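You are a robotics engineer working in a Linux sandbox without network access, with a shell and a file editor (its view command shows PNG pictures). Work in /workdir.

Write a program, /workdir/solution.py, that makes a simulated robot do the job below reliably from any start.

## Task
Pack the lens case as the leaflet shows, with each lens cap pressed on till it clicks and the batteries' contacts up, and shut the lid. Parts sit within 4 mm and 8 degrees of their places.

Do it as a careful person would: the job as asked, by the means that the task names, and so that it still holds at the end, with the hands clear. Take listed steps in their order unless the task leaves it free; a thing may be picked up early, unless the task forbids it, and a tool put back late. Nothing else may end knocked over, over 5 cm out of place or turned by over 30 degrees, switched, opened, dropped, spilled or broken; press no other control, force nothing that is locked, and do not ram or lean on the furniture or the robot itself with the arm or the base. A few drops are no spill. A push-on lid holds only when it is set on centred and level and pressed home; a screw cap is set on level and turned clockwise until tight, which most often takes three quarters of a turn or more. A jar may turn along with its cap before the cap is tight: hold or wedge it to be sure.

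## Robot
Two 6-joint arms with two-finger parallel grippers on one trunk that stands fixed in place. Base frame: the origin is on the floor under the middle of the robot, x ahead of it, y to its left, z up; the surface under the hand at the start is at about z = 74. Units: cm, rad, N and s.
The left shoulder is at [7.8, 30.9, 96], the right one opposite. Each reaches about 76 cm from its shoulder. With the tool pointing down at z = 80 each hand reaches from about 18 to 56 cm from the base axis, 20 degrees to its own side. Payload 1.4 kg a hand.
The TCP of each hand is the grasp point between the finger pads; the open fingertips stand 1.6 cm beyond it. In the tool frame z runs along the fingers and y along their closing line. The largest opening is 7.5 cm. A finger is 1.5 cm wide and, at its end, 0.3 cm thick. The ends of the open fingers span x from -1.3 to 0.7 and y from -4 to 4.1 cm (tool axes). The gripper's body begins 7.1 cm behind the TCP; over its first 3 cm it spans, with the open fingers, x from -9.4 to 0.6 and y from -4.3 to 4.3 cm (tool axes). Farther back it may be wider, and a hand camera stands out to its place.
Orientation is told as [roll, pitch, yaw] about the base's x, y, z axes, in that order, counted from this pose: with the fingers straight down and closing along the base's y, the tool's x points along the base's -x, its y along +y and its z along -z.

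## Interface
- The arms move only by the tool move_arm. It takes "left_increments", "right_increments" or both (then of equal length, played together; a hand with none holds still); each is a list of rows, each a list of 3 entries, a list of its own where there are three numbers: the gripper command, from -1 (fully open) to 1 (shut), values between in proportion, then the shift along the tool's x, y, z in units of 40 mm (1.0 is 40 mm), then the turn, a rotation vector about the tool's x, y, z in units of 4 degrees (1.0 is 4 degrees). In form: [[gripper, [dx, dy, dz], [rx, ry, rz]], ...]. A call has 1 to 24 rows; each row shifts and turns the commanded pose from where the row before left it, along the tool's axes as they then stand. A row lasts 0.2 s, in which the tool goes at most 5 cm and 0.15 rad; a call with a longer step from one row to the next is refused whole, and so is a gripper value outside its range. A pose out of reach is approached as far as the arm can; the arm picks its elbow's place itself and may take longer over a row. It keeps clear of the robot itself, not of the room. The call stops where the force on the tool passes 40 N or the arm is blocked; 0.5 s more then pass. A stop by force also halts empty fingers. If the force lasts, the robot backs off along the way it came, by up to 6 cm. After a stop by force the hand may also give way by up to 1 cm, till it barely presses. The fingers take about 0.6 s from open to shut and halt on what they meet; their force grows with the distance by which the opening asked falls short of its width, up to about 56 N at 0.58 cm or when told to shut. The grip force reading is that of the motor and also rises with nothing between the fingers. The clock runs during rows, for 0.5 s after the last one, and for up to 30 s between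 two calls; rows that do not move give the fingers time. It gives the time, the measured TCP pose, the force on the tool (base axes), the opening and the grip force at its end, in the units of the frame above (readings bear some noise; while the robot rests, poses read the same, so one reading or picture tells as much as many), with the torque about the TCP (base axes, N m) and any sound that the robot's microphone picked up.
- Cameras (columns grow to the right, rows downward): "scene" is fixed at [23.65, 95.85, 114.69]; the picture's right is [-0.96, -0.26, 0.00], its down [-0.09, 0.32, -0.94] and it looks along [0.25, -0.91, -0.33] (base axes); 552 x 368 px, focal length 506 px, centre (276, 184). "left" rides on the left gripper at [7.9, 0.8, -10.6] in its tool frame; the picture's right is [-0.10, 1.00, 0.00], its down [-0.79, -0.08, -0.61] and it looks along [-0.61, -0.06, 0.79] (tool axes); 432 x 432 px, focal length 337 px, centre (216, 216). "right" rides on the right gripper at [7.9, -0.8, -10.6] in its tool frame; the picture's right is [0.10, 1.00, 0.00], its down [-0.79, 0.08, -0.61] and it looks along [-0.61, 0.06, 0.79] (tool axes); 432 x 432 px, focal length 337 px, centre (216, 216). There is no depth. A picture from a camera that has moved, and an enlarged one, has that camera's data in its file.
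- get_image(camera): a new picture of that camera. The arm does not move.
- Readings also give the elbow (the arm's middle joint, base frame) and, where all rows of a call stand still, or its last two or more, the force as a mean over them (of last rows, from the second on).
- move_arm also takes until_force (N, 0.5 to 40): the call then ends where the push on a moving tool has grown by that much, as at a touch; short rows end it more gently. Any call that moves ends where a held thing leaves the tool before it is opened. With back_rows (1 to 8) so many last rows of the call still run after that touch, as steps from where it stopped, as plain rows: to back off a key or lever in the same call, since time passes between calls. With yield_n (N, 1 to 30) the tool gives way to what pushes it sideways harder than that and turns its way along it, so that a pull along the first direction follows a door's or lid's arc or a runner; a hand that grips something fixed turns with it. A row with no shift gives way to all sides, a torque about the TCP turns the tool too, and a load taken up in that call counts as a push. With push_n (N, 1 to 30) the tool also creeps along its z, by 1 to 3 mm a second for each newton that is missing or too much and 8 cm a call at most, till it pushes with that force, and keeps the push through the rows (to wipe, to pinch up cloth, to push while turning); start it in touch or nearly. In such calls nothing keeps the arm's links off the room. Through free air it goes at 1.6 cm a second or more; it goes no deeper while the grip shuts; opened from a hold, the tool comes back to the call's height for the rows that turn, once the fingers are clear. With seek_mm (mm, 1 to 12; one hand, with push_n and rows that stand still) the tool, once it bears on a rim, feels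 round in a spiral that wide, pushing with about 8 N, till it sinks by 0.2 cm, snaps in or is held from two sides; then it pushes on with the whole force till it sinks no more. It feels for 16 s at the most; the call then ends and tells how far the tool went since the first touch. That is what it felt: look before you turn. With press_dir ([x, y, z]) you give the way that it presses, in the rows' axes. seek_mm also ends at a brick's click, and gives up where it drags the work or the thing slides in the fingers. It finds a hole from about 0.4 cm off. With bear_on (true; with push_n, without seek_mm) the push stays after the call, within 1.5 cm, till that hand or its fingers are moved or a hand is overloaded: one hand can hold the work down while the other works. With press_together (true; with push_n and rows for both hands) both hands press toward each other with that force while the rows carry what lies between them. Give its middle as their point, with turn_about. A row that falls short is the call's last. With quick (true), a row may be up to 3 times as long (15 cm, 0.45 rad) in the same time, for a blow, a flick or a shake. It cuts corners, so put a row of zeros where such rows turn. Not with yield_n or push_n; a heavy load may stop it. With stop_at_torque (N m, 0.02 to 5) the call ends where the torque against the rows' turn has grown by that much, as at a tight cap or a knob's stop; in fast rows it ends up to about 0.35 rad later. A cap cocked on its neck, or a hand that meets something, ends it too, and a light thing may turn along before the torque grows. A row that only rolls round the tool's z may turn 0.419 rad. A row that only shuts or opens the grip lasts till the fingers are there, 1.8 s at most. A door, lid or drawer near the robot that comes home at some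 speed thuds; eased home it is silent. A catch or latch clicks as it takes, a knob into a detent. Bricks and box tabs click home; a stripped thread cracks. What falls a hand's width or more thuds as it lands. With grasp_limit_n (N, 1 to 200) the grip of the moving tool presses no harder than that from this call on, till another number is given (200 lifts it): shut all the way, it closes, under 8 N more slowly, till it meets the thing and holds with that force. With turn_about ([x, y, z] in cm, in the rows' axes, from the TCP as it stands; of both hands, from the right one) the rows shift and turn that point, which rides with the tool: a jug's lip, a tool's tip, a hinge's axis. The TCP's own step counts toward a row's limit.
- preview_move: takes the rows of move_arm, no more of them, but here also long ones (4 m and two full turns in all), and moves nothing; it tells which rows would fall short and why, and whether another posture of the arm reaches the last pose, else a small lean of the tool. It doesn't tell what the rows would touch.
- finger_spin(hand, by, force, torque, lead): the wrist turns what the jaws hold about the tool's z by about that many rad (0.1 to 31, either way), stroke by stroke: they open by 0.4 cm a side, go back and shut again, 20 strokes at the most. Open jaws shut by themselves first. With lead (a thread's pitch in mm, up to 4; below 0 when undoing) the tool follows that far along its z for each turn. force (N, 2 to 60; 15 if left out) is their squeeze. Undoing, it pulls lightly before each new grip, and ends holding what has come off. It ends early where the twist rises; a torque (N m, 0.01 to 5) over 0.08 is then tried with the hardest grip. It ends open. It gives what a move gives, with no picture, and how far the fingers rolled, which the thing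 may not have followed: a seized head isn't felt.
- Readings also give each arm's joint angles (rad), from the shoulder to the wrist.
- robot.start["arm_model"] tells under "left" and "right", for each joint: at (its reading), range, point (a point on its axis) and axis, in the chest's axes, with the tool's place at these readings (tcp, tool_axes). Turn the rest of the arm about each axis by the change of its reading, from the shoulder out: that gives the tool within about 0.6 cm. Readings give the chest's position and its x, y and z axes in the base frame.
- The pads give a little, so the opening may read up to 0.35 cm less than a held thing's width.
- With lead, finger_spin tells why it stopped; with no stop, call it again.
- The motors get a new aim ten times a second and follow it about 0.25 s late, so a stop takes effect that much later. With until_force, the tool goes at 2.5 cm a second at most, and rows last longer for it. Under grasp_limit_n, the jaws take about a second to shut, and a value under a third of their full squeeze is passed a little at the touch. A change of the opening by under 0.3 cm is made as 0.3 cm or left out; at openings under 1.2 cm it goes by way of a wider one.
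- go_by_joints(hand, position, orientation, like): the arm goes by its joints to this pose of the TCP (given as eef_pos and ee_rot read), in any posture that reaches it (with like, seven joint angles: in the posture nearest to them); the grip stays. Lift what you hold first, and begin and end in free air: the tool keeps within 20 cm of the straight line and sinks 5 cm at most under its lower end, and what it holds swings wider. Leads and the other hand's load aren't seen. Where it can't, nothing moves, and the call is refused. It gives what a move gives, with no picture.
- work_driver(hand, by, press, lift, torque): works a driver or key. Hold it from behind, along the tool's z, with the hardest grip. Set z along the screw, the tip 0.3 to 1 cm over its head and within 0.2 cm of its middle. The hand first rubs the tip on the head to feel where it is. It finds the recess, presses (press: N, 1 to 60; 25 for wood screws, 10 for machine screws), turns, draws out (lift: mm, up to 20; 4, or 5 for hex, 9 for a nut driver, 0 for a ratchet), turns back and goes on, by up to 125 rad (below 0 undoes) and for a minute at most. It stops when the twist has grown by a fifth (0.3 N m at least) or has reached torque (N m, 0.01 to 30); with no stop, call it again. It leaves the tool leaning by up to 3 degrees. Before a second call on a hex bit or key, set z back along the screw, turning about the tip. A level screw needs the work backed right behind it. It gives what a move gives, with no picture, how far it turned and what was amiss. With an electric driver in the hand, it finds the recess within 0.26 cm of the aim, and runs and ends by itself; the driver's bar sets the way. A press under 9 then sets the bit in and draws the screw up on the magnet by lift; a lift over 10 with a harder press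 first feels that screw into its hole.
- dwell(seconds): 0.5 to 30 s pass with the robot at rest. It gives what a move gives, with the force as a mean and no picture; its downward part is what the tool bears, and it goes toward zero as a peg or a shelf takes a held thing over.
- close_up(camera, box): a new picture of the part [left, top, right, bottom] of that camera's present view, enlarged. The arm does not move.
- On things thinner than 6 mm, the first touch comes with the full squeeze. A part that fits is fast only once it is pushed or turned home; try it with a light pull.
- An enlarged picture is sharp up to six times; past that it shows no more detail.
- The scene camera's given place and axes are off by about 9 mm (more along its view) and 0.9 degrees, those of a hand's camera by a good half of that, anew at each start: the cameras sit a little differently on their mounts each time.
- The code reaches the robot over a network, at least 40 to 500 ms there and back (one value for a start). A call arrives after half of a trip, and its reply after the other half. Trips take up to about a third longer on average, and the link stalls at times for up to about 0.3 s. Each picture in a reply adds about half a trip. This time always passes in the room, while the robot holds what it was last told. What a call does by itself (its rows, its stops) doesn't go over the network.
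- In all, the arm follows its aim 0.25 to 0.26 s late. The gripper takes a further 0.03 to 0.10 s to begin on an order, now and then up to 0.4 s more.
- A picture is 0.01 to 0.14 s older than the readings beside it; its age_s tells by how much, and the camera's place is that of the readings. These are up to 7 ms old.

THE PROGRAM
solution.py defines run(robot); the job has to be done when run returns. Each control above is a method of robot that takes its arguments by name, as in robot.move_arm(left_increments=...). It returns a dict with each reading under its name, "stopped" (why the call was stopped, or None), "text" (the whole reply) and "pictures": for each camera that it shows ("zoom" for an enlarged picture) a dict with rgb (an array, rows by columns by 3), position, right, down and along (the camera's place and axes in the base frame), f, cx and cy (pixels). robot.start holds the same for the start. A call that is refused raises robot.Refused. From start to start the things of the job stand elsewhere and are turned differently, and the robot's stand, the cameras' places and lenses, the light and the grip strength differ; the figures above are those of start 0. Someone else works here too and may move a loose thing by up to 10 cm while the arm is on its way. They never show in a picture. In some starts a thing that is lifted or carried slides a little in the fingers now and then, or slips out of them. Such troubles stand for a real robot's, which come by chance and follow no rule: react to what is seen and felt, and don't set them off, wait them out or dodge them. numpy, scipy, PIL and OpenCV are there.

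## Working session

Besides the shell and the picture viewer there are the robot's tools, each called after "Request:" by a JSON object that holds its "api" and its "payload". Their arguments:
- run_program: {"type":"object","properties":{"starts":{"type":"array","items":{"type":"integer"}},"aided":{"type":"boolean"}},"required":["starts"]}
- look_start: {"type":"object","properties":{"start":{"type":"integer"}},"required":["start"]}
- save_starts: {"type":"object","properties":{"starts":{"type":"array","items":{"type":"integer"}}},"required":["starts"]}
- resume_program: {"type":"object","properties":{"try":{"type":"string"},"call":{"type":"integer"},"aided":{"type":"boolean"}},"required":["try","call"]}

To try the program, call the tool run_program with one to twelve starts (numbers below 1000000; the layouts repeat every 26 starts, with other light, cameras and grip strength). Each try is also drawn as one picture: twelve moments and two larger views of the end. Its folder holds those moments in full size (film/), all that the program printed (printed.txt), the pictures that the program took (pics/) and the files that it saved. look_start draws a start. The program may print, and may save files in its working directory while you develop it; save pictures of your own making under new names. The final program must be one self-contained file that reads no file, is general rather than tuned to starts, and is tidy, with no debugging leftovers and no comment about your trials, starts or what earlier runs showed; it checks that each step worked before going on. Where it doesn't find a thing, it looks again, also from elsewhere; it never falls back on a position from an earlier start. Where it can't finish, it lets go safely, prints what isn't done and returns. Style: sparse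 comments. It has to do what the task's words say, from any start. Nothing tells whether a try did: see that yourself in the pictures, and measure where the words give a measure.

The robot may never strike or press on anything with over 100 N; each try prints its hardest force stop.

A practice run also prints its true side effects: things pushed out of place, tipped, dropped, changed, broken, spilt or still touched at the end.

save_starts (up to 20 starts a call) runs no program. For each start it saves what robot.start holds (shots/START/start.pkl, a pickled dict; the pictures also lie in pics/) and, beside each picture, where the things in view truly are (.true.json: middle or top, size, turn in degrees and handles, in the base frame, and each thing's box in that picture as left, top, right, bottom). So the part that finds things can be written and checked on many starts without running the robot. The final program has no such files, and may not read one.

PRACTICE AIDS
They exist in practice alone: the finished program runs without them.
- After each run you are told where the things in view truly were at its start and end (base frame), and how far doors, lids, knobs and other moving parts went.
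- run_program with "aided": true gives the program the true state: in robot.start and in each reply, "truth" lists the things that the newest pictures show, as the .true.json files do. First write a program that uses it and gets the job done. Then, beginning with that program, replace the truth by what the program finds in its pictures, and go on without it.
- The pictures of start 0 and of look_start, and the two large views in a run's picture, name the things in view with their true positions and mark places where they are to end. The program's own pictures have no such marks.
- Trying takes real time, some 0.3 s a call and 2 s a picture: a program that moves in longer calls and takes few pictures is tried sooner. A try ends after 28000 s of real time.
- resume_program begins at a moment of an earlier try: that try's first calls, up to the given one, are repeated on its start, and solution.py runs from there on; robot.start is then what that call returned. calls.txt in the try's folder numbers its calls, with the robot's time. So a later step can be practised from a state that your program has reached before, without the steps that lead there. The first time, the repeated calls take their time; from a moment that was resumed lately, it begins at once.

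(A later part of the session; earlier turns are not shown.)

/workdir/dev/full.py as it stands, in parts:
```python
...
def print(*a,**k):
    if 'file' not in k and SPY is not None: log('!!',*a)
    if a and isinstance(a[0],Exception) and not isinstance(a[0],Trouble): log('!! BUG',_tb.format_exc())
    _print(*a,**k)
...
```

Request:
{"api": "run_program", "payload": {"starts": [158,159,160,161,162,163,164,165,166,167,168,169]}}

```text
start 158: the program ran to its end; ended at 1037 s after 489 calls; force stops 0; side effects: none; picture: runs/065_start158/film.png
truly, at the start (base frame, cm): lens case middle [48.7, -11.7, 75.9], turned 176.0 degrees; red-ringed lens middle [33.0, 31.8, 76.4], turned 22.0 degrees; yellow-ringed lens middle [29.7, 12.4, 76.6], turned -156.0 degrees; green-ringed lens middle [55.4, 29.8, 76.7], turned 2.0 degrees; white-ringed lens middle [34.4, 22.9, 76.9], turned 96.0 degrees; orange filter middle [48.3, 8.8, 77.1], turned -117.0 degrees; blue filter middle [52.1, 16.3, 77.1], turned -117.0 degrees; grey filter middle [50.2, 12.5, 77.1], turned -117.0 degrees; camera battery middle [24.5, -41.6, 76.6], turned 176.0 degrees; camera battery middle [59.6, -36.2, 76.6], turned -167.0 degrees; red lens cap middle [39.3, -45.2, 74.7], turned 126.0 degrees; yellow lens cap middle [34.3, -31.8, 74.7], turned -74.0 degrees; green lens cap middle [27.4, -15.0, 74.7], turned -113.0 degrees; white lens cap middle [48.7, -39.2, 74.7], turned 67.0 degrees; lens case lid middle [47.5, -27.6, 85.5], turned to 108.0 degrees (shut 0.0, open 108.0); filter rack middle [50.2, 12.5, 75.0], turned -117.0 degrees
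truly, at the end (base frame, cm): lens case middle [48.7, -11.7, 75.9], turned 176.0 degrees; red-ringed lens middle [58.9, -18.1, 77.2], turned -54.0 degrees; yellow-ringed lens middle [51.6, -17.4, 77.4], turned 165.0 degrees; green-ringed lens middle [44.4, -16.9, 77.5], turned -57.0 degrees; white-ringed lens middle [37.1, -16.4, 77.7], turned 74.0 degrees; camera battery middle [38.6, -8.1, 77.4], turned -5.0 degrees; camera battery middle [45.4, -8.6, 77.4], turned 176.0 degrees
truly, parts that move: lens case lid turns from 0 (shut) to 108 (open) degrees: 108 at the start, -0 to 108 on the way, -0 at the end
The case is packed and shut.

start 159: the program ran to its end; ended at 871 s after 515 calls; force stops 0; side effects: none; picture: runs/065_start159/film.png
truly, at the start (base frame, cm): lens case middle [49.5, -6.2, 75.9], turned -83.0 degrees; red-ringed lens middle [54.7, 16.9, 76.4], turned -73.0 degrees; yellow-ringed lens middle [44.4, 42.1, 76.6], turned -91.0 degrees; green-ringed lens middle [39.7, 30.7, 76.7], turned 96.0 degrees; white-ringed lens middle [46.1, 21.9, 76.9], turned 140.0 degrees; orange filter middle [58.5, 26.3, 77.1], turned -73.0 degrees; blue filter middle [56.0, 34.3, 77.1], turned -73.0 degrees; grey filter middle [57.3, 30.3, 77.1], turned -73.0 degrees; camera battery middle [40.3, -37.9, 76.6], turned -8.0 degrees; camera battery middle [41.4, -25.9, 76.6], turned -177.0 degrees; red lens cap middle [64.6, -43.3, 74.7], turned 179.0 degrees; yellow lens cap middle [70.2, -25.2, 74.7], turned -78.0 degrees; green lens cap middle [56.1, -34.7, 74.7], turned 12.0 degrees; white lens cap middle [47.6, -45.0, 74.7], turned -123.0 degrees; lens case lid middle [65.3, -4.3, 85.5], turned to 108.0 degrees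 (shut 0.0, open 108.0); filter rack middle [57.3, 30.3, 75.0], turned -73.0 degrees
truly, at the end (base frame, cm): lens case middle [49.5, -6.2, 75.9], turned -83.0 degrees; camera battery middle [47.3, -9.9, 77.4], turned -83.0 degrees
truly, parts that move: lens case lid turns from 0 (shut) to 108 (open) degrees: 108 at the start, -0 to 108 on the way, -0 at the end
the yellow cap is not where it was thought to be
the yellow cap is not where it was thought to be
The case is packed and shut.

start 160: the program ran to its end; ended at 985 s after 540 calls; force stops 0; side effects: none; picture: runs/065_start160/film.png
truly, at the start (base frame, cm): lens case middle [47.2, -9.1, 75.9], turned -154.0 degrees; red-ringed lens middle [30.0, 20.5, 76.4], turned 98.0 degrees; yellow-ringed lens middle [39.7, 17.1, 76.6], turned -88.0 degrees; green-ringed lens middle [30.3, 35.8, 76.7], turned 7.0 degrees; white-ringed lens middle [40.4, 25.8, 76.9], turned 116.0 degrees; orange filter middle [53.9, 14.2, 77.1], turned -79.0 degrees; blue filter middle [52.3, 22.4, 77.1], turned -79.0 degrees; grey filter middle [53.1, 18.3, 77.1], turned -79.0 degrees; camera battery middle [32.5, -34.0, 76.6], turned 54.0 degrees; camera battery middle [25.3, -29.5, 76.6], turned -90.0 degrees; red lens cap middle [43.8, -50.1, 74.7], turned -58.0 degrees; yellow lens cap middle [58.1, -35.8, 74.7], turned -89.0 degrees; green lens cap middle [41.0, -31.0, 74.7], turned 93.0 degrees; white lens cap middle [39.3, -41.2, 74.7], turned 3.0 degrees; lens case lid middle [54.2, -23.3, 85.5], turned to 108.0 degrees (shut 0.0, open 108.0); filter rack middle [53.1, 18.3, 75.0], turned -79.0 degrees
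truly, at the end (base frame, cm): lens case middle [47.2, -9.1, 75.9], turned -154.0 degrees; red-ringed lens middle [59.2, -9.3, 77.2], turned -3.0 degrees; yellow-ringed lens middle [52.6, -12.6, 77.4], turned -116.0 degrees; green-ringed lens middle [46.2, -15.7, 77.5], turned -76.0 degrees; orange filter middle [56.5, -1.7, 77.3], turned -154.0 degrees; blue filter middle [52.9, -3.6, 77.3], turned -154.0 degrees; grey filter middle [49.2, -5.4, 77.3], turned -154.0 degrees; camera battery middle [43.0, -8.2, 77.4], turned -154.0 degrees; red lens cap middle [59.2, -9.3, 79.2], turned 4.0 degrees; yellow lens cap middle [52.6, -12.6, 79.6], turned -64.0 degrees; green lens cap middle [46.2, -15.7, 79.9], turned -97.0 degrees
truly, parts that move: lens case lid turns from 0 (shut) to 108 (open) degrees: 108 at the start, -0 to 108 on the way, -0 at the end
the red lens is not where it was thought to be
The case is packed and shut.

start 161: the program ran to its end; ended at 997 s after 487 calls; force stops 0; side effects: none; picture: runs/065_start161/film.png
truly, at the start (base frame, cm): lens case middle [34.3, -8.4, 75.9], turned -89.0 degrees; red-ringed lens middle [33.6, 14.0, 76.4], turned 44.0 degrees; yellow-ringed lens middle [28.7, 30.0, 76.6], turned 164.0 degrees; green-ringed lens middle [23.9, 14.3, 76.7], turned -25.0 degrees; white-ringed lens middle [47.4, 32.7, 76.9], turned 152.0 degrees; orange filter middle [45.2, 15.4, 77.1], turned -82.0 degrees; blue filter middle [44.1, 23.7, 77.1], turned -82.0 degrees; grey filter middle [44.6, 19.5, 77.1], turned -82.0 degrees; camera battery middle [26.7, -43.0, 76.6], turned -137.0 degrees; camera battery middle [44.7, -27.7, 76.6], turned 151.0 degrees; red lens cap middle [33.7,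 -33.7, 74.7], turned -53.0 degrees; yellow lens cap middle [45.3, -50.7, 74.7], turned -64.0 degrees; green lens cap middle [34.9, -42.3, 74.7], turned 92.0 degrees; white lens cap middle [58.9, -31.9, 74.7], turned -47.0 degrees; lens case lid middle [50.2, -8.1, 85.5], turned to 108.0 degrees (shut 0.0, open 108.0); filter rack middle [44.6, 19.5, 75.0], turned -82.0 degrees
truly, at the end (base frame, cm): lens case middle [34.3, -8.4, 75.9], turned -89.0 degrees; red-ringed lens middle [39.6, 2.5, 77.2], turned 10.0 degrees; yellow-ringed lens middle [39.7, -5.0, 77.4], turned 21.0 degrees; green-ringed lens middle [39.8, -12.2, 77.5], turned -25.0 degrees; white-ringed lens middle [40.1, -19.4, 77.7], turned -125.0 degrees; orange filter middle [31.6, 3.0, 77.3], turned -89.0 degrees; blue filter middle [31.8, -0.9, 77.3], turned -89.0 degrees; grey filter middle [31.7, -4.9, 77.3], turned -89.0 degrees; camera battery middle [31.8, -12.0, 77.4], turned -88.0 degrees; red lens cap middle [39.6, 2.5, 79.2], turned 73.0 degrees; yellow lens cap middle [39.7, -5.0, 79.6], turned 81.0 degrees; green lens cap middle [39.8, -12.2, 79.9], turned -159.0 degrees; white lens cap middle [40.1, -19.4, 80.2], turned -136.0 degrees
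truly, parts that move: lens case lid turns from 0 (shut) to 108 (open) degrees: 108 at the start, -0 to 108 on the way, -0 at the end
the red lens is not where it was thought to be
the white lens has slipped out
The case is packed and shut.

start 162: the program ran to its end; ended at 1067 s after 550 calls; force stops 0; side effects: none; picture: runs/065_start162/film.png
truly, at the start (base frame, cm): lens case middle [43.2, 3.2, 75.9], turned -89.0 degrees; red-ringed lens middle [30.5, 33.0, 76.4], turned -98.0 degrees; yellow-ringed lens middle [32.9, 47.9, 76.6], turned 131.0 degrees; green-ringed lens middle [47.8, 47.4, 76.7], turned 24.0 degrees; white-ringed lens middle [66.0, 41.1, 76.9], turned 81.0 degrees; orange filter middle [53.9, 27.7, 77.1], turned -57.0 degrees; blue filter middle [49.3, 34.8, 77.1], turned -57.0 degrees; grey filter middle [51.6, 31.3, 77.1], turned -57.0 degrees; camera battery middle [38.0, -20.0, 76.6], turned -91.0 degrees; camera battery middle [41.6, -41.7, 76.6], turned 162.0 degrees; red lens cap middle [69.6, -6.6, 74.7], turned 132.0 degrees; yellow lens cap middle [59.7, -14.1, 74.7], turned 105.0 degrees; green lens cap middle [31.5, -21.3, 74.7], turned -136.0 degrees; white lens cap middle [35.4, -32.4, 74.7], turned -131.0 degrees; filter rack middle [51.6, 31.3, 75.0], turned -57.0 degrees
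truly, at the end (base frame, cm): lens case middle [45.1, 7.3, 75.9], turned -91.0 degrees; red-ringed lens middle [50.9, 17.8, 77.2], turned 153.0 degrees; yellow-ringed lens middle [50.6, 10.6, 77.4], turned 25.0 degrees; green-ringed lens middle [50.5, 3.2, 77.5], turned -48.0 degrees; orange filter middle [42.8, 18.9, 77.3], turned -91.0 degrees; blue filter middle [42.8, 14.9, 77.3], turned -90.0 degrees; grey filter middle [42.8, 10.8, 77.3], turned -91.0 degrees; camera battery middle [42.2, -2.9, 77.4], turned -91.0 degrees; camera battery middle [42.3, 3.9, 77.4], turned -91.0 degrees; red lens cap middle [50.9, 17.8, 79.2], turned 78.0 degrees; yellow lens cap middle [50.6, 10.6, 79.6], turned 85.0 degrees; green lens cap middle [50.5, 3.2, 79.9], turned -155.0 degrees
truly, parts that move: lens case lid turns from 0 (shut) to 108 (open) degrees: 108 at the start, -0 to 108 on the way, -0 at the end
the white lens has slipped out
The case is packed and shut.

start 163: the program ran to its end; ended at 950 s after 497 calls; force stops 0; side effects: none; picture: runs/065_start163/film.png
truly, at the start (base frame, cm): lens case middle [35.2, -11.3, 75.9], turned -87.0 degrees; red-ringed lens middle [54.9, -10.1, 76.4], turned -80.0 degrees; yellow-ringed lens middle [28.0, 14.9, 76.6], turned 125.0 degrees; green-ringed lens middle [51.8, 27.9, 76.7], turned 161.0 degrees; white-ringed lens middle [32.4, 26.9, 76.9], turned -119.0 degrees; orange filter middle [45.6, 10.0, 77.1], turned -103.0 degrees; blue filter middle [47.5, 18.1, 77.1], turned -103.0 degrees; grey filter middle [46.6, 14.1, 77.1], turned -103.0 degrees; camera battery middle [42.2, -31.0, 76.6], turned 80.0 degrees; camera battery middle [25.0, -40.7, 76.6], turned 14.0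 degrees; red lens cap middle [36.0, -45.4, 74.7], turned -50.0 degrees; yellow lens cap middle [48.5, -37.0, 74.7], turned 87.0 degrees; green lens cap middle [66.1, -24.5, 74.7], turned -82.0 degrees; white lens cap middle [32.0, -36.9, 74.7], turned -13.0 degrees; lens case lid middle [51.1, -10.5, 85.5], turned to 108.0 degrees (shut 0.0, open 108.0); filter rack middle [46.6, 14.1, 75.0], turned -103.0 degrees
truly, at the end (base frame, cm): lens case middle [35.2, -11.3, 75.9], turned -87.0 degrees; red-ringed lens middle [40.0, -0.3, 77.2], turned -78.0 degrees; yellow-ringed lens middle [40.4, -7.7, 77.4], turned 127.0 degrees; orange filter middle [32.1, 0.1, 77.3], turned 92.0 degrees; blue filter middle [32.3, -4.0, 77.3], turned -87.0 degrees; grey filter middle [32.4, -8.0, 77.3], turned -87.0 degrees; camera battery middle [32.6, -15.0, 77.4], turned 93.0 degrees; red lens cap middle [40.0, -0.3, 79.2], turned 79.0 degrees; yellow lens cap middle [40.4, -7.7, 79.6], turned -109.0 degrees; lens case lid middle [36.4, -11.2, 80.9], turned to -0.0 degrees (shut 0.0, open 108.0)
truly, parts that move: lens case lid turns from 0 (shut) to 108 (open) degrees: 108 at the start, -0 to 108 on the way, -0 at the end
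the green lens is not where it was thought to be
The case is packed and shut.

start 164: the program ran to its end; ended at 1174 s after 555 calls; force stops 0; side effects: none; picture: runs/065_start164/film.png
truly, at the start (base frame, cm): lens case middle [59.4, 3.4, 75.9], turned -5.0 degrees; red-ringed lens middle [31.4, 15.7, 76.4], turned -158.0 degrees; yellow-ringed lens middle [46.4, 49.8, 76.6], turned -121.0 degrees; green-ringed lens middle [33.9, 25.7, 76.7], turned -17.0 degrees; white-ringed lens middle [36.7, 34.6, 76.9], turned -147.0 degrees; orange filter middle [50.5, 25.1, 77.1], turned -107.0 degrees; blue filter middle [53.0, 33.1, 77.1], turned -107.0 degrees; grey filter middle [51.7, 29.1, 77.1], turned -107.0 degrees; camera battery middle [46.3, -29.7, 76.6], turned 165.0 degrees; camera battery middle [40.8, -20.2, 76.6], turned -10.0 degrees; red lens cap middle [33.7, -10.3, 74.7], turned -172.0 degrees; yellow lens cap middle [54.9, -22.6, 74.7], turned 157.0 degrees; green lens cap middle [32.5, 1.8, 74.7], turned 11.0 degrees; white lens cap middle [59.4, -12.7, 74.7], turned 127.0 degrees; lens case lid middle [60.8, 19.2, 85.5], turned to 107.7 degrees (shut 0.0, open 108.0); filter rack middle [51.7, 29.1, 75.0], turned -107.0 degrees
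truly, at the end (base frame, cm): lens case middle [51.9, -1.4, 75.9], turned 0.0 degrees; camera battery middle [55.4, -4.2, 77.4], turned -179.0 degrees; camera battery middle [62.2, -4.1, 77.4], turned 1.0 degrees
truly, parts that move: lens case lid turns from 0 (shut) to 108 (open) degrees: 107.7 at the start, -0 to 108 on the way, -0 at the end
the red cap is not where it was thought to be
The case is packed and shut.

start 165: the program ran to its end; ended at 1174 s after 609 calls; force stops 0; side effects: none; picture: runs/065_start165/film.png
truly, at the start (base frame, cm): lens case middle [43.5, -7.8, 75.9], turned -174.0 degrees; red-ringed lens middle [44.9, 19.7, 76.4], turned 67.0 degrees; yellow-ringed lens middle [41.3, 28.6, 76.6], turned 88.0 degrees; green-ringed lens middle [45.7, 10.9, 76.7], turned -89.0 degrees; white-ringed lens middle [62.0, 18.0, 76.9], turned 27.0 degrees; orange filter middle [58.5, 30.4, 77.1], turned -66.0 degrees; blue filter middle [55.0, 38.1, 77.1], turned -66.0 degrees; grey filter middle [56.8, 34.3, 77.1], turned -66.0 degrees; camera battery middle [33.8, -39.6, 76.6], turned 102.0 degrees; camera battery middle [40.8, -38.7, 76.6], turned 98.0 degrees; red lens cap middle [65.5, -33.1, 74.7], turned 123.0 degrees; white lens cap middle [32.3, -23.9, 74.7], turned 114.0 degrees; lens case lid middle [45.1, -23.6, 85.5], turned to 108.0 degrees (shut 0.0, open 108.0); filter rack middle [56.8, 34.3, 75.0], turned -66.0 degrees
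truly, at the end (base frame, cm): lens case middle [43.5, -7.8, 75.9], turned -174.0 degrees; red-ringed lens middle [54.7, -12.1, 77.2], turned 18.0 degrees; orange filter middle [54.7, -4.2, 77.3], turned 6.0 degrees; blue filter middle [50.7, -4.5, 77.3], turned -173.0 degrees; camera battery middle [39.8, -5.5, 77.4], turned -174.0 degrees; red lens cap middle [54.7, -12.1, 79.2], turned 75.0 degrees
truly, parts that move: lens case lid turns from 0 (shut) to 108 (open) degrees: 108 at the start, -0 to 108 on the way, -0 at the end
the white cap is not where it was thought to be
The case is packed and shut.

start 166: the program ran to its end; ended at 2309 s after 1007 calls; force stops 0; side effects: none; picture: runs/065_start166/film.png
truly, at the start (base frame, cm): lens case middle [47.5, -6.5, 75.9], turned -111.0 degrees; red-ringed lens middle [37.9, 22.0, 76.4], turned 53.0 degrees; yellow-ringed lens middle [35.9, 31.5, 76.6], turned -160.0 degrees; green-ringed lens middle [49.7, 20.5, 76.7], turned -100.0 degrees; white-ringed lens middle [46.7, 32.4, 76.9], turned 99.0 degrees; orange filter middle [58.3, 25.0, 77.1], turned -90.0 degrees; blue filter middle [58.4, 33.4, 77.1], turned -90.0 degrees; grey filter middle [58.4, 29.2, 77.1], turned -90.0 degrees; camera battery middle [69.5, -32.7, 76.6], turned 135.0 degrees; camera battery middle [46.6, -40.6, 76.6], turned 150.0 degrees; red lens cap middle [53.1, -33.3, 74.7], turned -143.0 degrees; green lens cap middle [37.7, -36.0, 74.7], turned 151.0 degrees; white lens cap middle [67.3, 3.2, 74.7], turned 136.0 degrees; lens case lid middle [62.3, -12.2, 85.5], turned to 108.0 degrees (shut 0.0, open 108.0); filter rack middle [58.4, 29.2, 75.0], turned -90.0 degrees
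truly, at the end (base frame, cm): lens case middle [44.0, -8.6, 75.9], turned -110.0 degrees; red-ringed lens middle [52.8, -0.3, 77.2], turned 51.0 degrees; yellow-ringed lens middle [50.3, -7.2, 77.4], turned -162.0 degrees; green-ringed lens middle [47.7, -14.1, 77.5], turned -119.0 degrees; white-ringed lens middle [45.1, -20.9, 77.7], turned 61.0 degrees; orange filter middle [45.6, 3.0, 77.3], turned -110.0 degrees; blue filter middle [44.3, -0.6, 77.3], turned -110.0 degrees; grey filter middle [42.8, -4.5, 77.3], turned -110.0 degrees; camera battery middle [40.1, -10.9, 77.4], turned 70.0 degrees; red lens cap middle [52.8, -0.3, 79.2], turned -90.0 degrees; yellow lens cap middle [50.3, -7.2, 79.6], turned -85.0 degrees; green lens cap middle [47.7, -14.1, 79.9], turned -157.0 degrees
truly, parts that move: lens case lid turns from 0 (shut) to 108 (open) degrees: 108 at the start, -0 to 108 on the way, -0 at the end
the yellow cap is not where it was thought to be
the blue filter does not go in
the orange filter does not go in
The case is packed and shut.

start 167: the program ran to its end; ended at 879 s after 476 calls; force stops 0; side effects: none; picture: runs/065_start167/film.png
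truly, at the start (base frame, cm): lens case middle [36.3, 14.2, 75.9], turned -89.0 degrees; red-ringed lens middle [29.7, 37.5, 76.4], turned 47.0 degrees; yellow-ringed lens middle [24.1, 47.1, 76.6], turned -134.0 degrees; green-ringed lens middle [40.0, 42.7, 76.7], turned 28.0 degrees; white-ringed lens middle [26.8, 57.3, 76.9], turned -16.0 degrees; orange filter middle [49.3, 45.0, 77.1], turned -119.0 degrees; blue filter middle [53.4, 52.3, 77.1], turned -119.0 degrees; grey filter middle [51.3, 48.6, 77.1], turned -119.0 degrees; camera battery middle [22.7, 15.0, 76.6], turned -72.0 degrees; camera battery middle [58.9, -13.1, 76.6], turned 91.0 degrees; red lens cap middle [49.2, -12.2, 74.7], turned -44.0 degrees; yellow lens cap middle [35.2, -11.3, 74.7], turned -134.0 degrees; green lens cap middle [63.9, 15.1, 74.7], turned -137.0 degrees; white lens cap middle [39.0, -30.7, 74.7], turned 82.0 degrees; lens case lid middle [52.2, 14.4, 85.5], turned to 108.0 degrees (shut 0.0, open 108.0); filter rack middle [51.3, 48.6, 75.0], turned -119.0 degrees
truly, at the end (base frame, cm): lens case middle [36.3, 14.2, 75.9], turned -89.0 degrees; white-ringed lens middle [41.9, 3.0, 77.7], turned -142.0 degrees; camera battery middle [33.8, 3.8, 77.4], turned 90.0 degrees; lens case lid middle [37.5, 14.2, 80.9], turned to -0.0 degrees (shut 0.0, open 108.0); filter rack middle [51.3, 48.6, 75.0], turned -119.0 degrees
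truly, parts that move: lens case lid turns from 0 (shut) to 108 (open) degrees: 108 at the start, -0 to 108 on the way, -0 at the end
The case is packed and shut.

start 168: the program ran to its end; ended at 887 s after 511 calls; force stops 0; side effects: none; picture: runs/065_start168/film.png
truly, at the start (base frame, cm): lens case middle [38.0, -3.2, 75.9], turned -92.0 degrees; red-ringed lens middle [32.3, 21.7, 76.4], turned 69.0 degrees; yellow-ringed lens middle [33.3, 32.2, 76.6], turned -139.0 degrees; green-ringed lens middle [60.9, -5.5, 76.7], turned -159.0 degrees; white-ringed lens middle [48.5, 32.6, 76.9], turned 165.0 degrees; orange filter middle [49.0, 17.2, 77.1], turned -81.0 degrees; blue filter middle [47.6, 25.4, 77.1], turned -81.0 degrees; grey filter middle [48.3, 21.3, 77.1], turned -81.0 degrees; camera battery middle [28.9, -35.5, 76.6], turned 58.0 degrees; camera battery middle [38.3, -25.5, 76.6], turned 11.0 degrees; yellow lens cap middle [53.7, -23.1, 74.7], turned 16.0 degrees; green lens cap middle [40.4, -39.3, 74.7], turned 121.0 degrees; white lens cap middle [51.8, -40.9, 74.7], turned -28.0 degrees; lens case lid middle [53.9, -3.7, 85.5], turned to 108.0 degrees (shut 0.0, open 108.0); filter rack middle [48.3, 21.3, 75.0], turned -81.0 degrees
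truly, at the end (base frame, cm): lens case middle [38.0, -3.2, 75.9], turned -92.0 degrees; yellow-ringed lens middle [43.6, 0.0, 77.4], turned 129.0 degrees; green-ringed lens middle [43.3, -7.2, 77.5], turned -143.0 degrees; orange filter middle [35.8, 8.3, 77.3], turned -92.0 degrees; blue filter middle [35.8, 4.3, 77.3], turned -92.0 degrees; grey filter middle [35.6, 0.3, 77.3], turned -92.0 degrees; camera battery middle [35.0, -13.3, 77.4], turned 88.0 degrees; red lens cap middle [43.9, 7.3, 79.2], turned -103.0 degrees; yellow lens cap middle [43.6, 0.0, 79.6], turned -112.0 degrees; green lens cap middle [43.3, -7.2, 79.9], turned -132.0 degrees
truly, parts that move: lens case lid turns from 0 (shut) to 108 (open) degrees: 108 at the start, -0 to 108 on the way, -0 at the end
The case is packed and shut.

start 169: the program ran to its end; ended at 903 s after 494 calls; force stops 0; side effects: none; picture: runs/065_start169/film.png
truly, at the start (base frame, cm): lens case middle [37.9, -1.2, 75.9], turned -77.0 degrees; red-ringed lens middle [29.0, 23.8, 76.4], turned -82.0 degrees; yellow-ringed lens middle [48.2, 41.9, 76.6], turned -88.0 degrees; green-ringed lens middle [40.1, 42.2, 76.7], turned 168.0 degrees; white-ringed lens middle [34.1, 33.1, 76.9], turned 91.0 degrees; orange filter middle [42.7, 25.8, 77.1], turned -100.0 degrees; blue filter middle [44.2, 34.1, 77.1], turned -100.0 degrees; grey filter middle [43.4, 29.9, 77.1], turned -100.0 degrees; camera battery middle [42.2, -27.4, 76.6], turned 55.0 degrees; camera battery middle [32.6, -24.4, 76.6], turned 66.0 degrees; red lens cap middle [56.7, -21.3, 74.7], turned -127.0 degrees; yellow lens cap middle [29.5, -40.4, 74.7], turned 49.0 degrees; green lens cap middle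 [25.4, -26.0, 74.7], turned 149.0 degrees; white lens cap middle [61.7, -1.8, 74.7], turned 107.0 degrees; lens case lid middle [53.4, 2.5, 85.5], turned to 108.0 degrees (shut 0.0, open 108.0); filter rack middle [43.4, 29.9, 75.0], turned -100.0 degrees
truly, at the end (base frame, cm): lens case middle [34.7, -2.5, 75.9], turned -81.0 degrees; camera battery middle [32.5, -6.3, 77.4], turned 99.0 degrees; filter rack middle [43.4, 29.9, 75.0], turned -100.0 degrees
truly, parts that move: lens case lid turns from 0 (shut) to 108 (open) degrees: 108 at the start, -0 to 108 on the way, -0 at the end
The case is packed and shut.
```

```bash
cd /workdir; cat dev/last.py; python dev/last.py 065_start158 065_start159 065_start160 065_start161 065_start162 065_start163
```

```text
import sys,glob,cv2,numpy as np
rows=[]
for d in sys.argv[1:]:
    F=sorted(glob.glob(f'/workdir/runs/{d}/pics/*.png'),key=lambda f:int(f.split('/')[-1].split('_')[0]))
    z=max(i for i,f in enumerate(F) if 'zoom' in f);W=[f for f in F[:z] if 'zoom' not in f]
    I=[cv2.resize((255*(cv2.imread(f)/255.)**.75).astype(np.uint8),(300,300),interpolation=cv2.INTER_AREA) for f in (W[-2],F[z],F[-1])]
    cv2.putText(I[0],d[-3:],(4,292),0,0.7,(0,255,255),2);rows.append(np.hstack(I))
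rows+=[rows[0]*0]*(len(rows)%2)
cv2.imwrite('/workdir/view/a.png',np.vstack([np.hstack(rows[i:i+2]) for i in range(0,len(rows),2)]))
```

View /workdir/view/a.png

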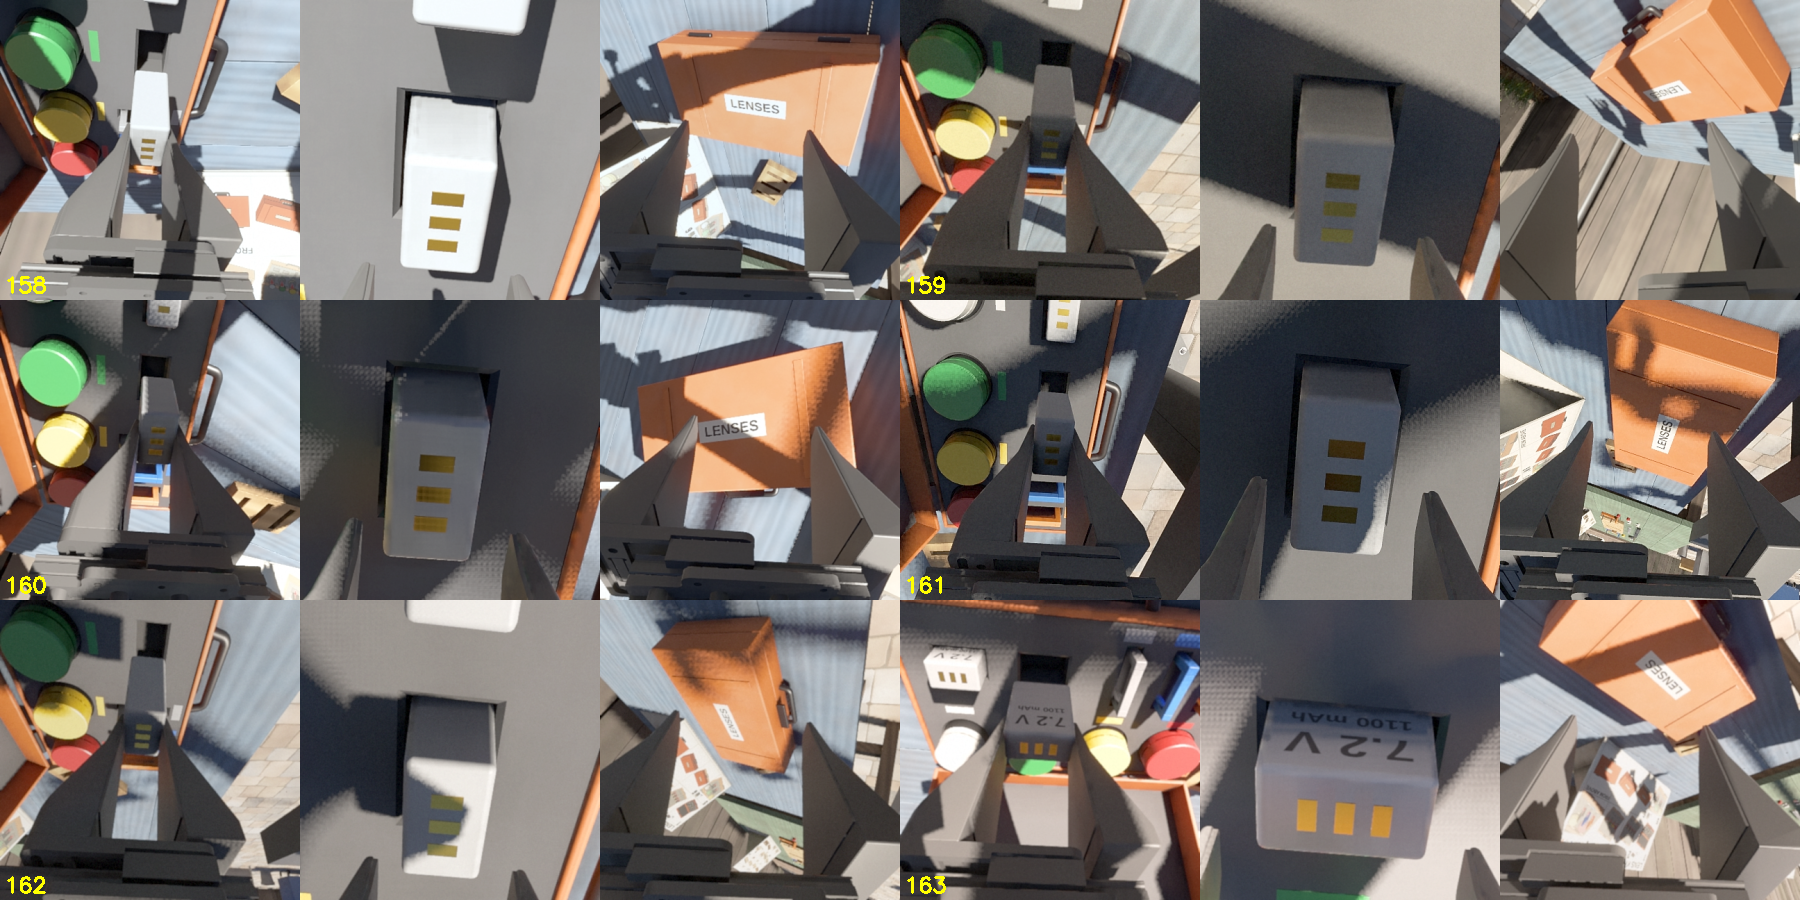

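```bash
cd /workdir; python dev/last.py 065_start164 065_start165 065_start166 065_start167 065_start168 065_start169; ls runs/065_start166/pics/*.png | wc -l; cat runs/065_start166/printed.txt
```

```text
274
the yellow cap is not where it was thought to be
the blue filter does not go in
the orange filter does not go in
The case is packed and shut.
```

View /workdir/view/a.png

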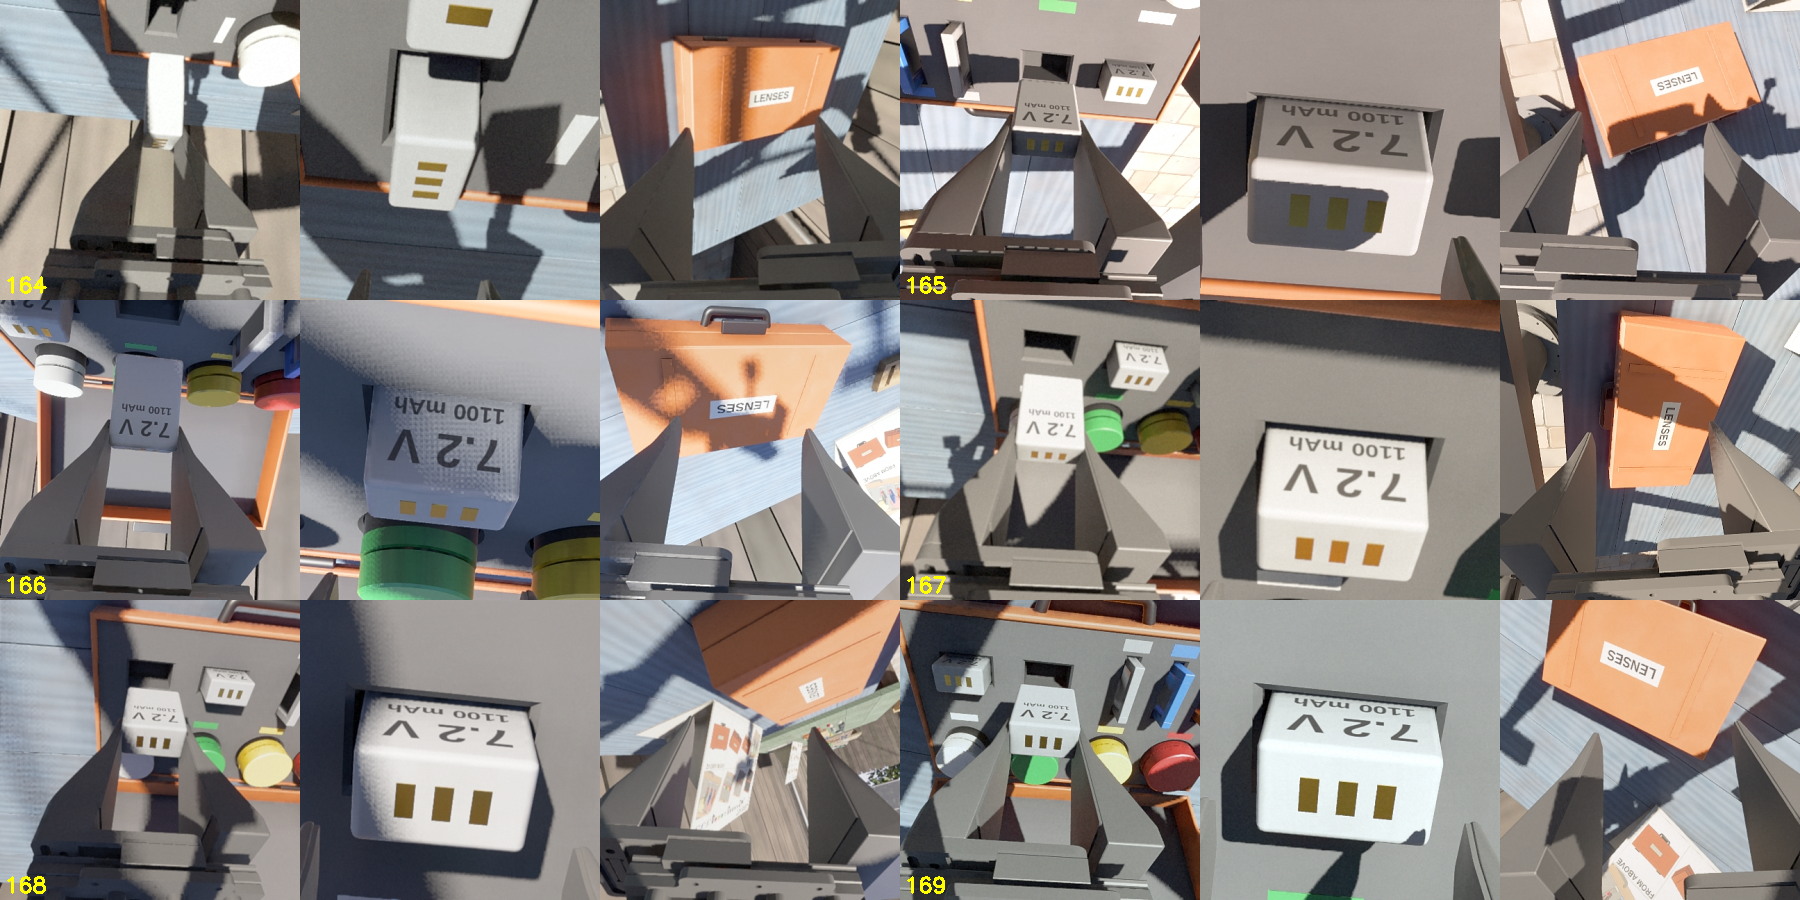

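View /workdir/runs/065_start166/film.png

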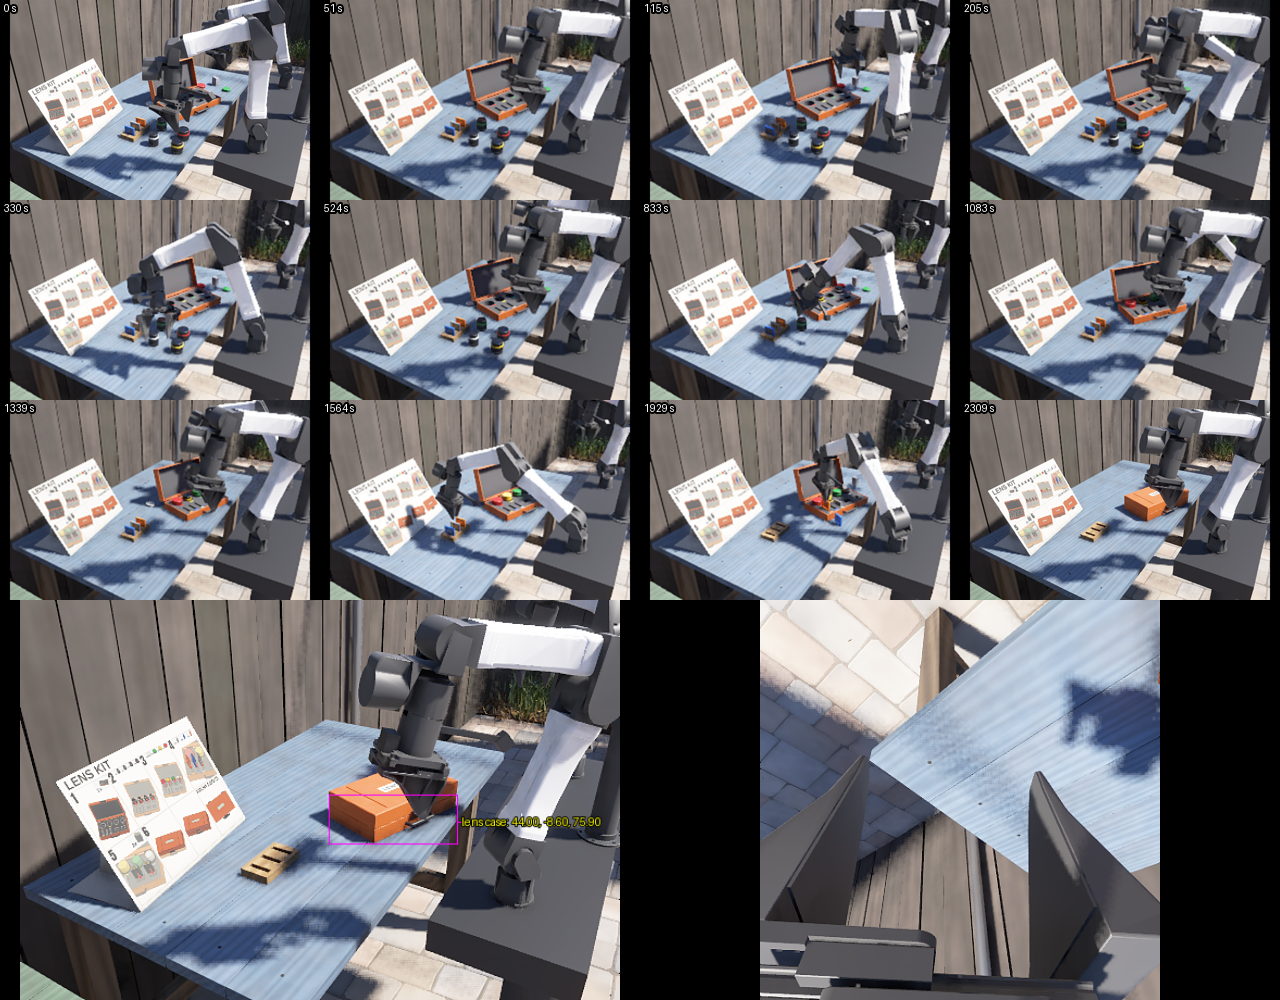

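```bash
cd /workdir; python - <<'EOF'
import glob,re,cv2,numpy as np
d='runs/065_start166'
calls={int(l.split()[0]):float(l.split()[1]) for l in open(d+'/calls.txt') if l.split() and l.split()[0].isdigit()}
F=sorted(glob.glob(d+'/pics/*.png'),key=lambda f:int(f.split('/')[-1].split('_')[0]))
print([f.split('/')[-1] for f in F[-5:]], len(calls))
pc=[(int(l.split()[0]),float(l.split()[1])) for l in open(d+'/calls.txt') if 'get_image' in l or 'close_up' in l]
print(len(pc),len(F))
F=F[len(F)-len(pc):]
sel=[(f,c) for f,c in zip(F,pc) if 1560<c[1]<1800]
print(len(sel))
I=[]
for f,c in sel[:35]:
    im=cv2.resize((255*(cv2.imread(f)/255.)**.75).astype(np.uint8),(270,270),interpolation=cv2.INTER_AREA);cv2.putText(im,f'{c[0]} {c[1]:.0f}s',(4,262),0,0.6,(0,255,255),2);I.append(im)
I+=[I[0]*0]*(-len(I)%7)
cv2.imwrite('view/a.png',np.vstack([np.hstack(I[i:i+7]) for i in range(0,len(I),7)]))
EOF
```

```text
['1050_right.png', '1052_zoom.png', '1059_zoom.png', '1062_right.png', '1070_right.png'] 1007
271 274
28
```

View /workdir/view/a.png

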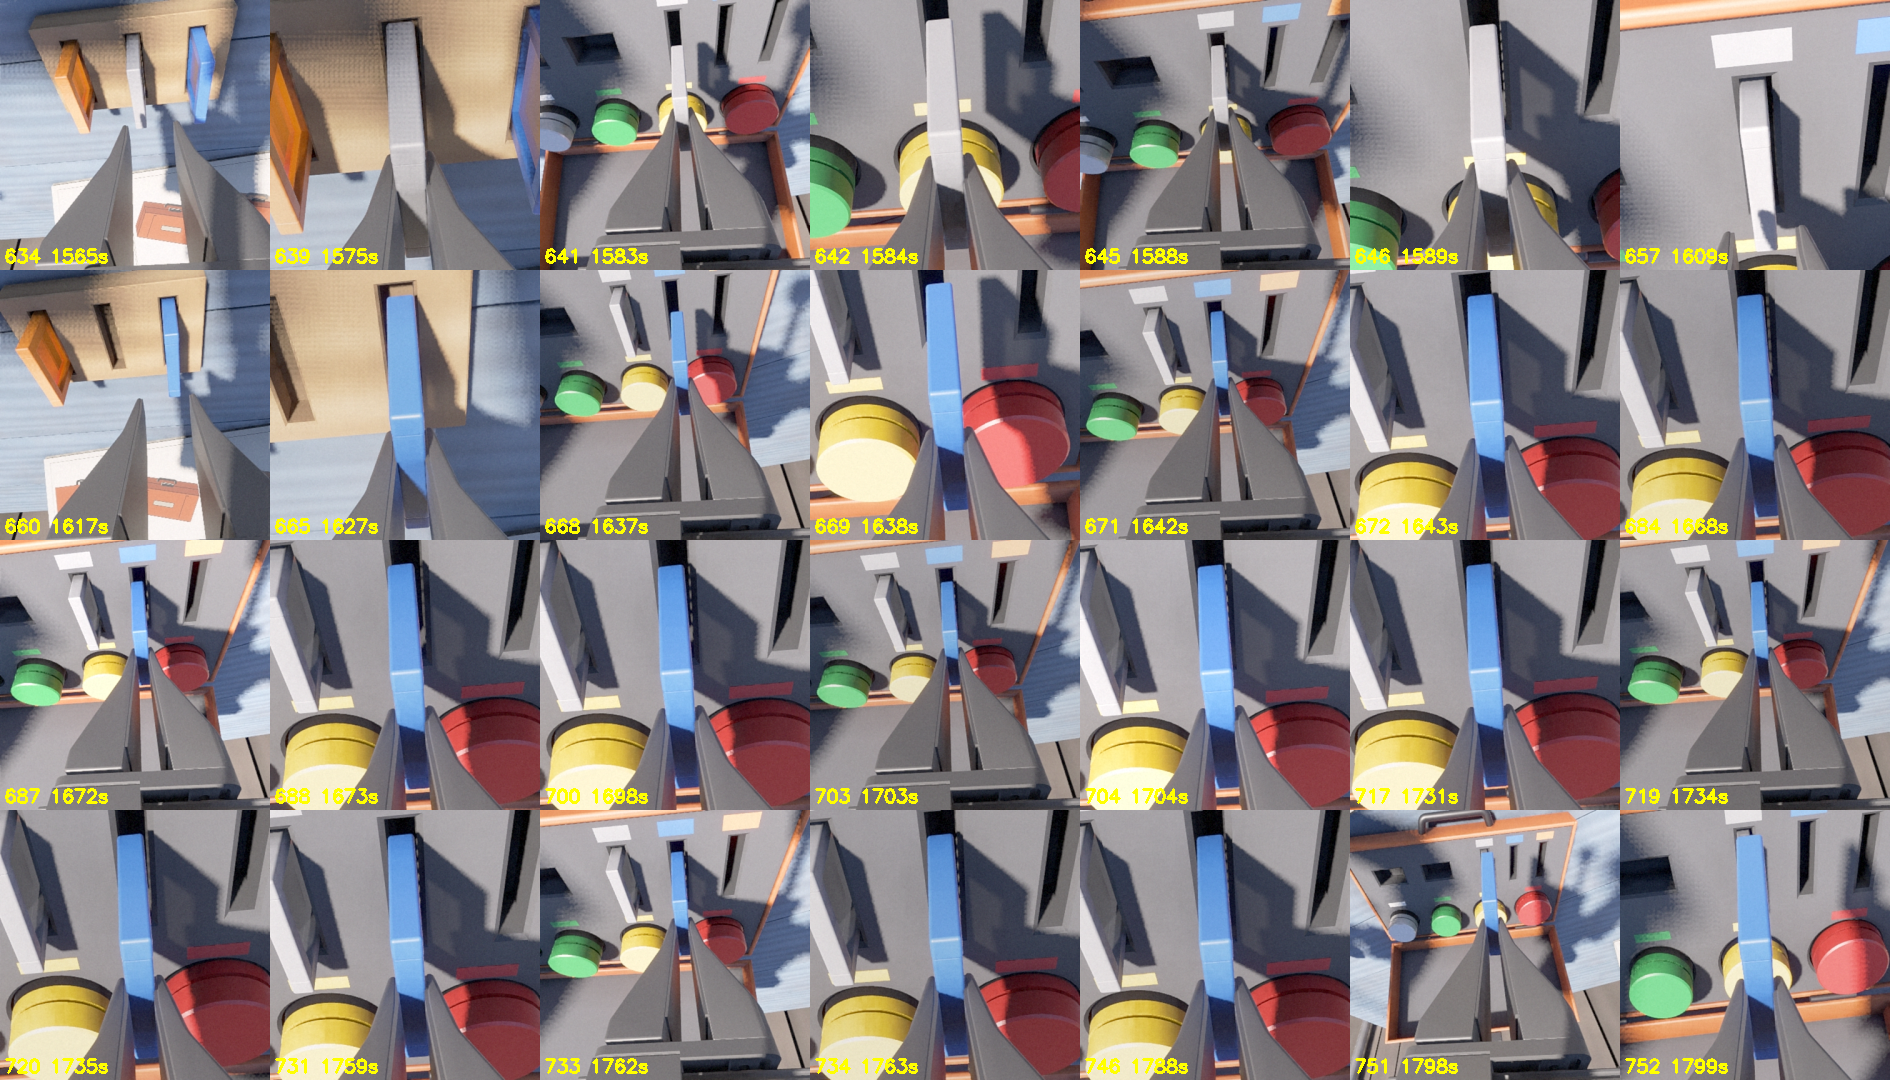

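```bash
cd /workdir; sed -n '666,690p' runs/065_start166/calls.txt | tr '\n' ';'; cat > solution.py <<'EOF'
import numpy as np
def run(robot):
    s = robot.start
    print({k: v for k, v in s.items() if k.startswith('left')})
    for cam in ('left', 'scene', 'right'):
        r = robot.get_image(camera=cam)
        for o in r['truth']:
            if 'filter' in o['name'] or o['name'] == 'lens case':
                print(cam, o)
EOF
```

```text
666 1635.3 s move_arm;667 1636.8 s move_arm;668 1637.2 s get_image;669 1638.1 s close_up;670 1641.3 s move_arm;671 1641.8 s get_image;672 1642.7 s close_up;673 1645.5 s move_arm;674 1646.8 s move_arm;675 1649.8 s move_arm;676 1652.3 s move_arm;677 1654.0 s move_arm;678 1655.6 s move_arm;679 1658.7 s move_arm;680 1660.4 s move_arm;681 1663.4 s move_arm;682 1665.5 s move_arm;683 1667.3 s move_arm;684 1667.8 s close_up;685 1670.4 s move_arm;686 1671.8 s move_arm;687 1672.3 s get_image;688 1673.2 s close_up;689 1676.1 s move_arm;690 1677.6 s move_arm;
```

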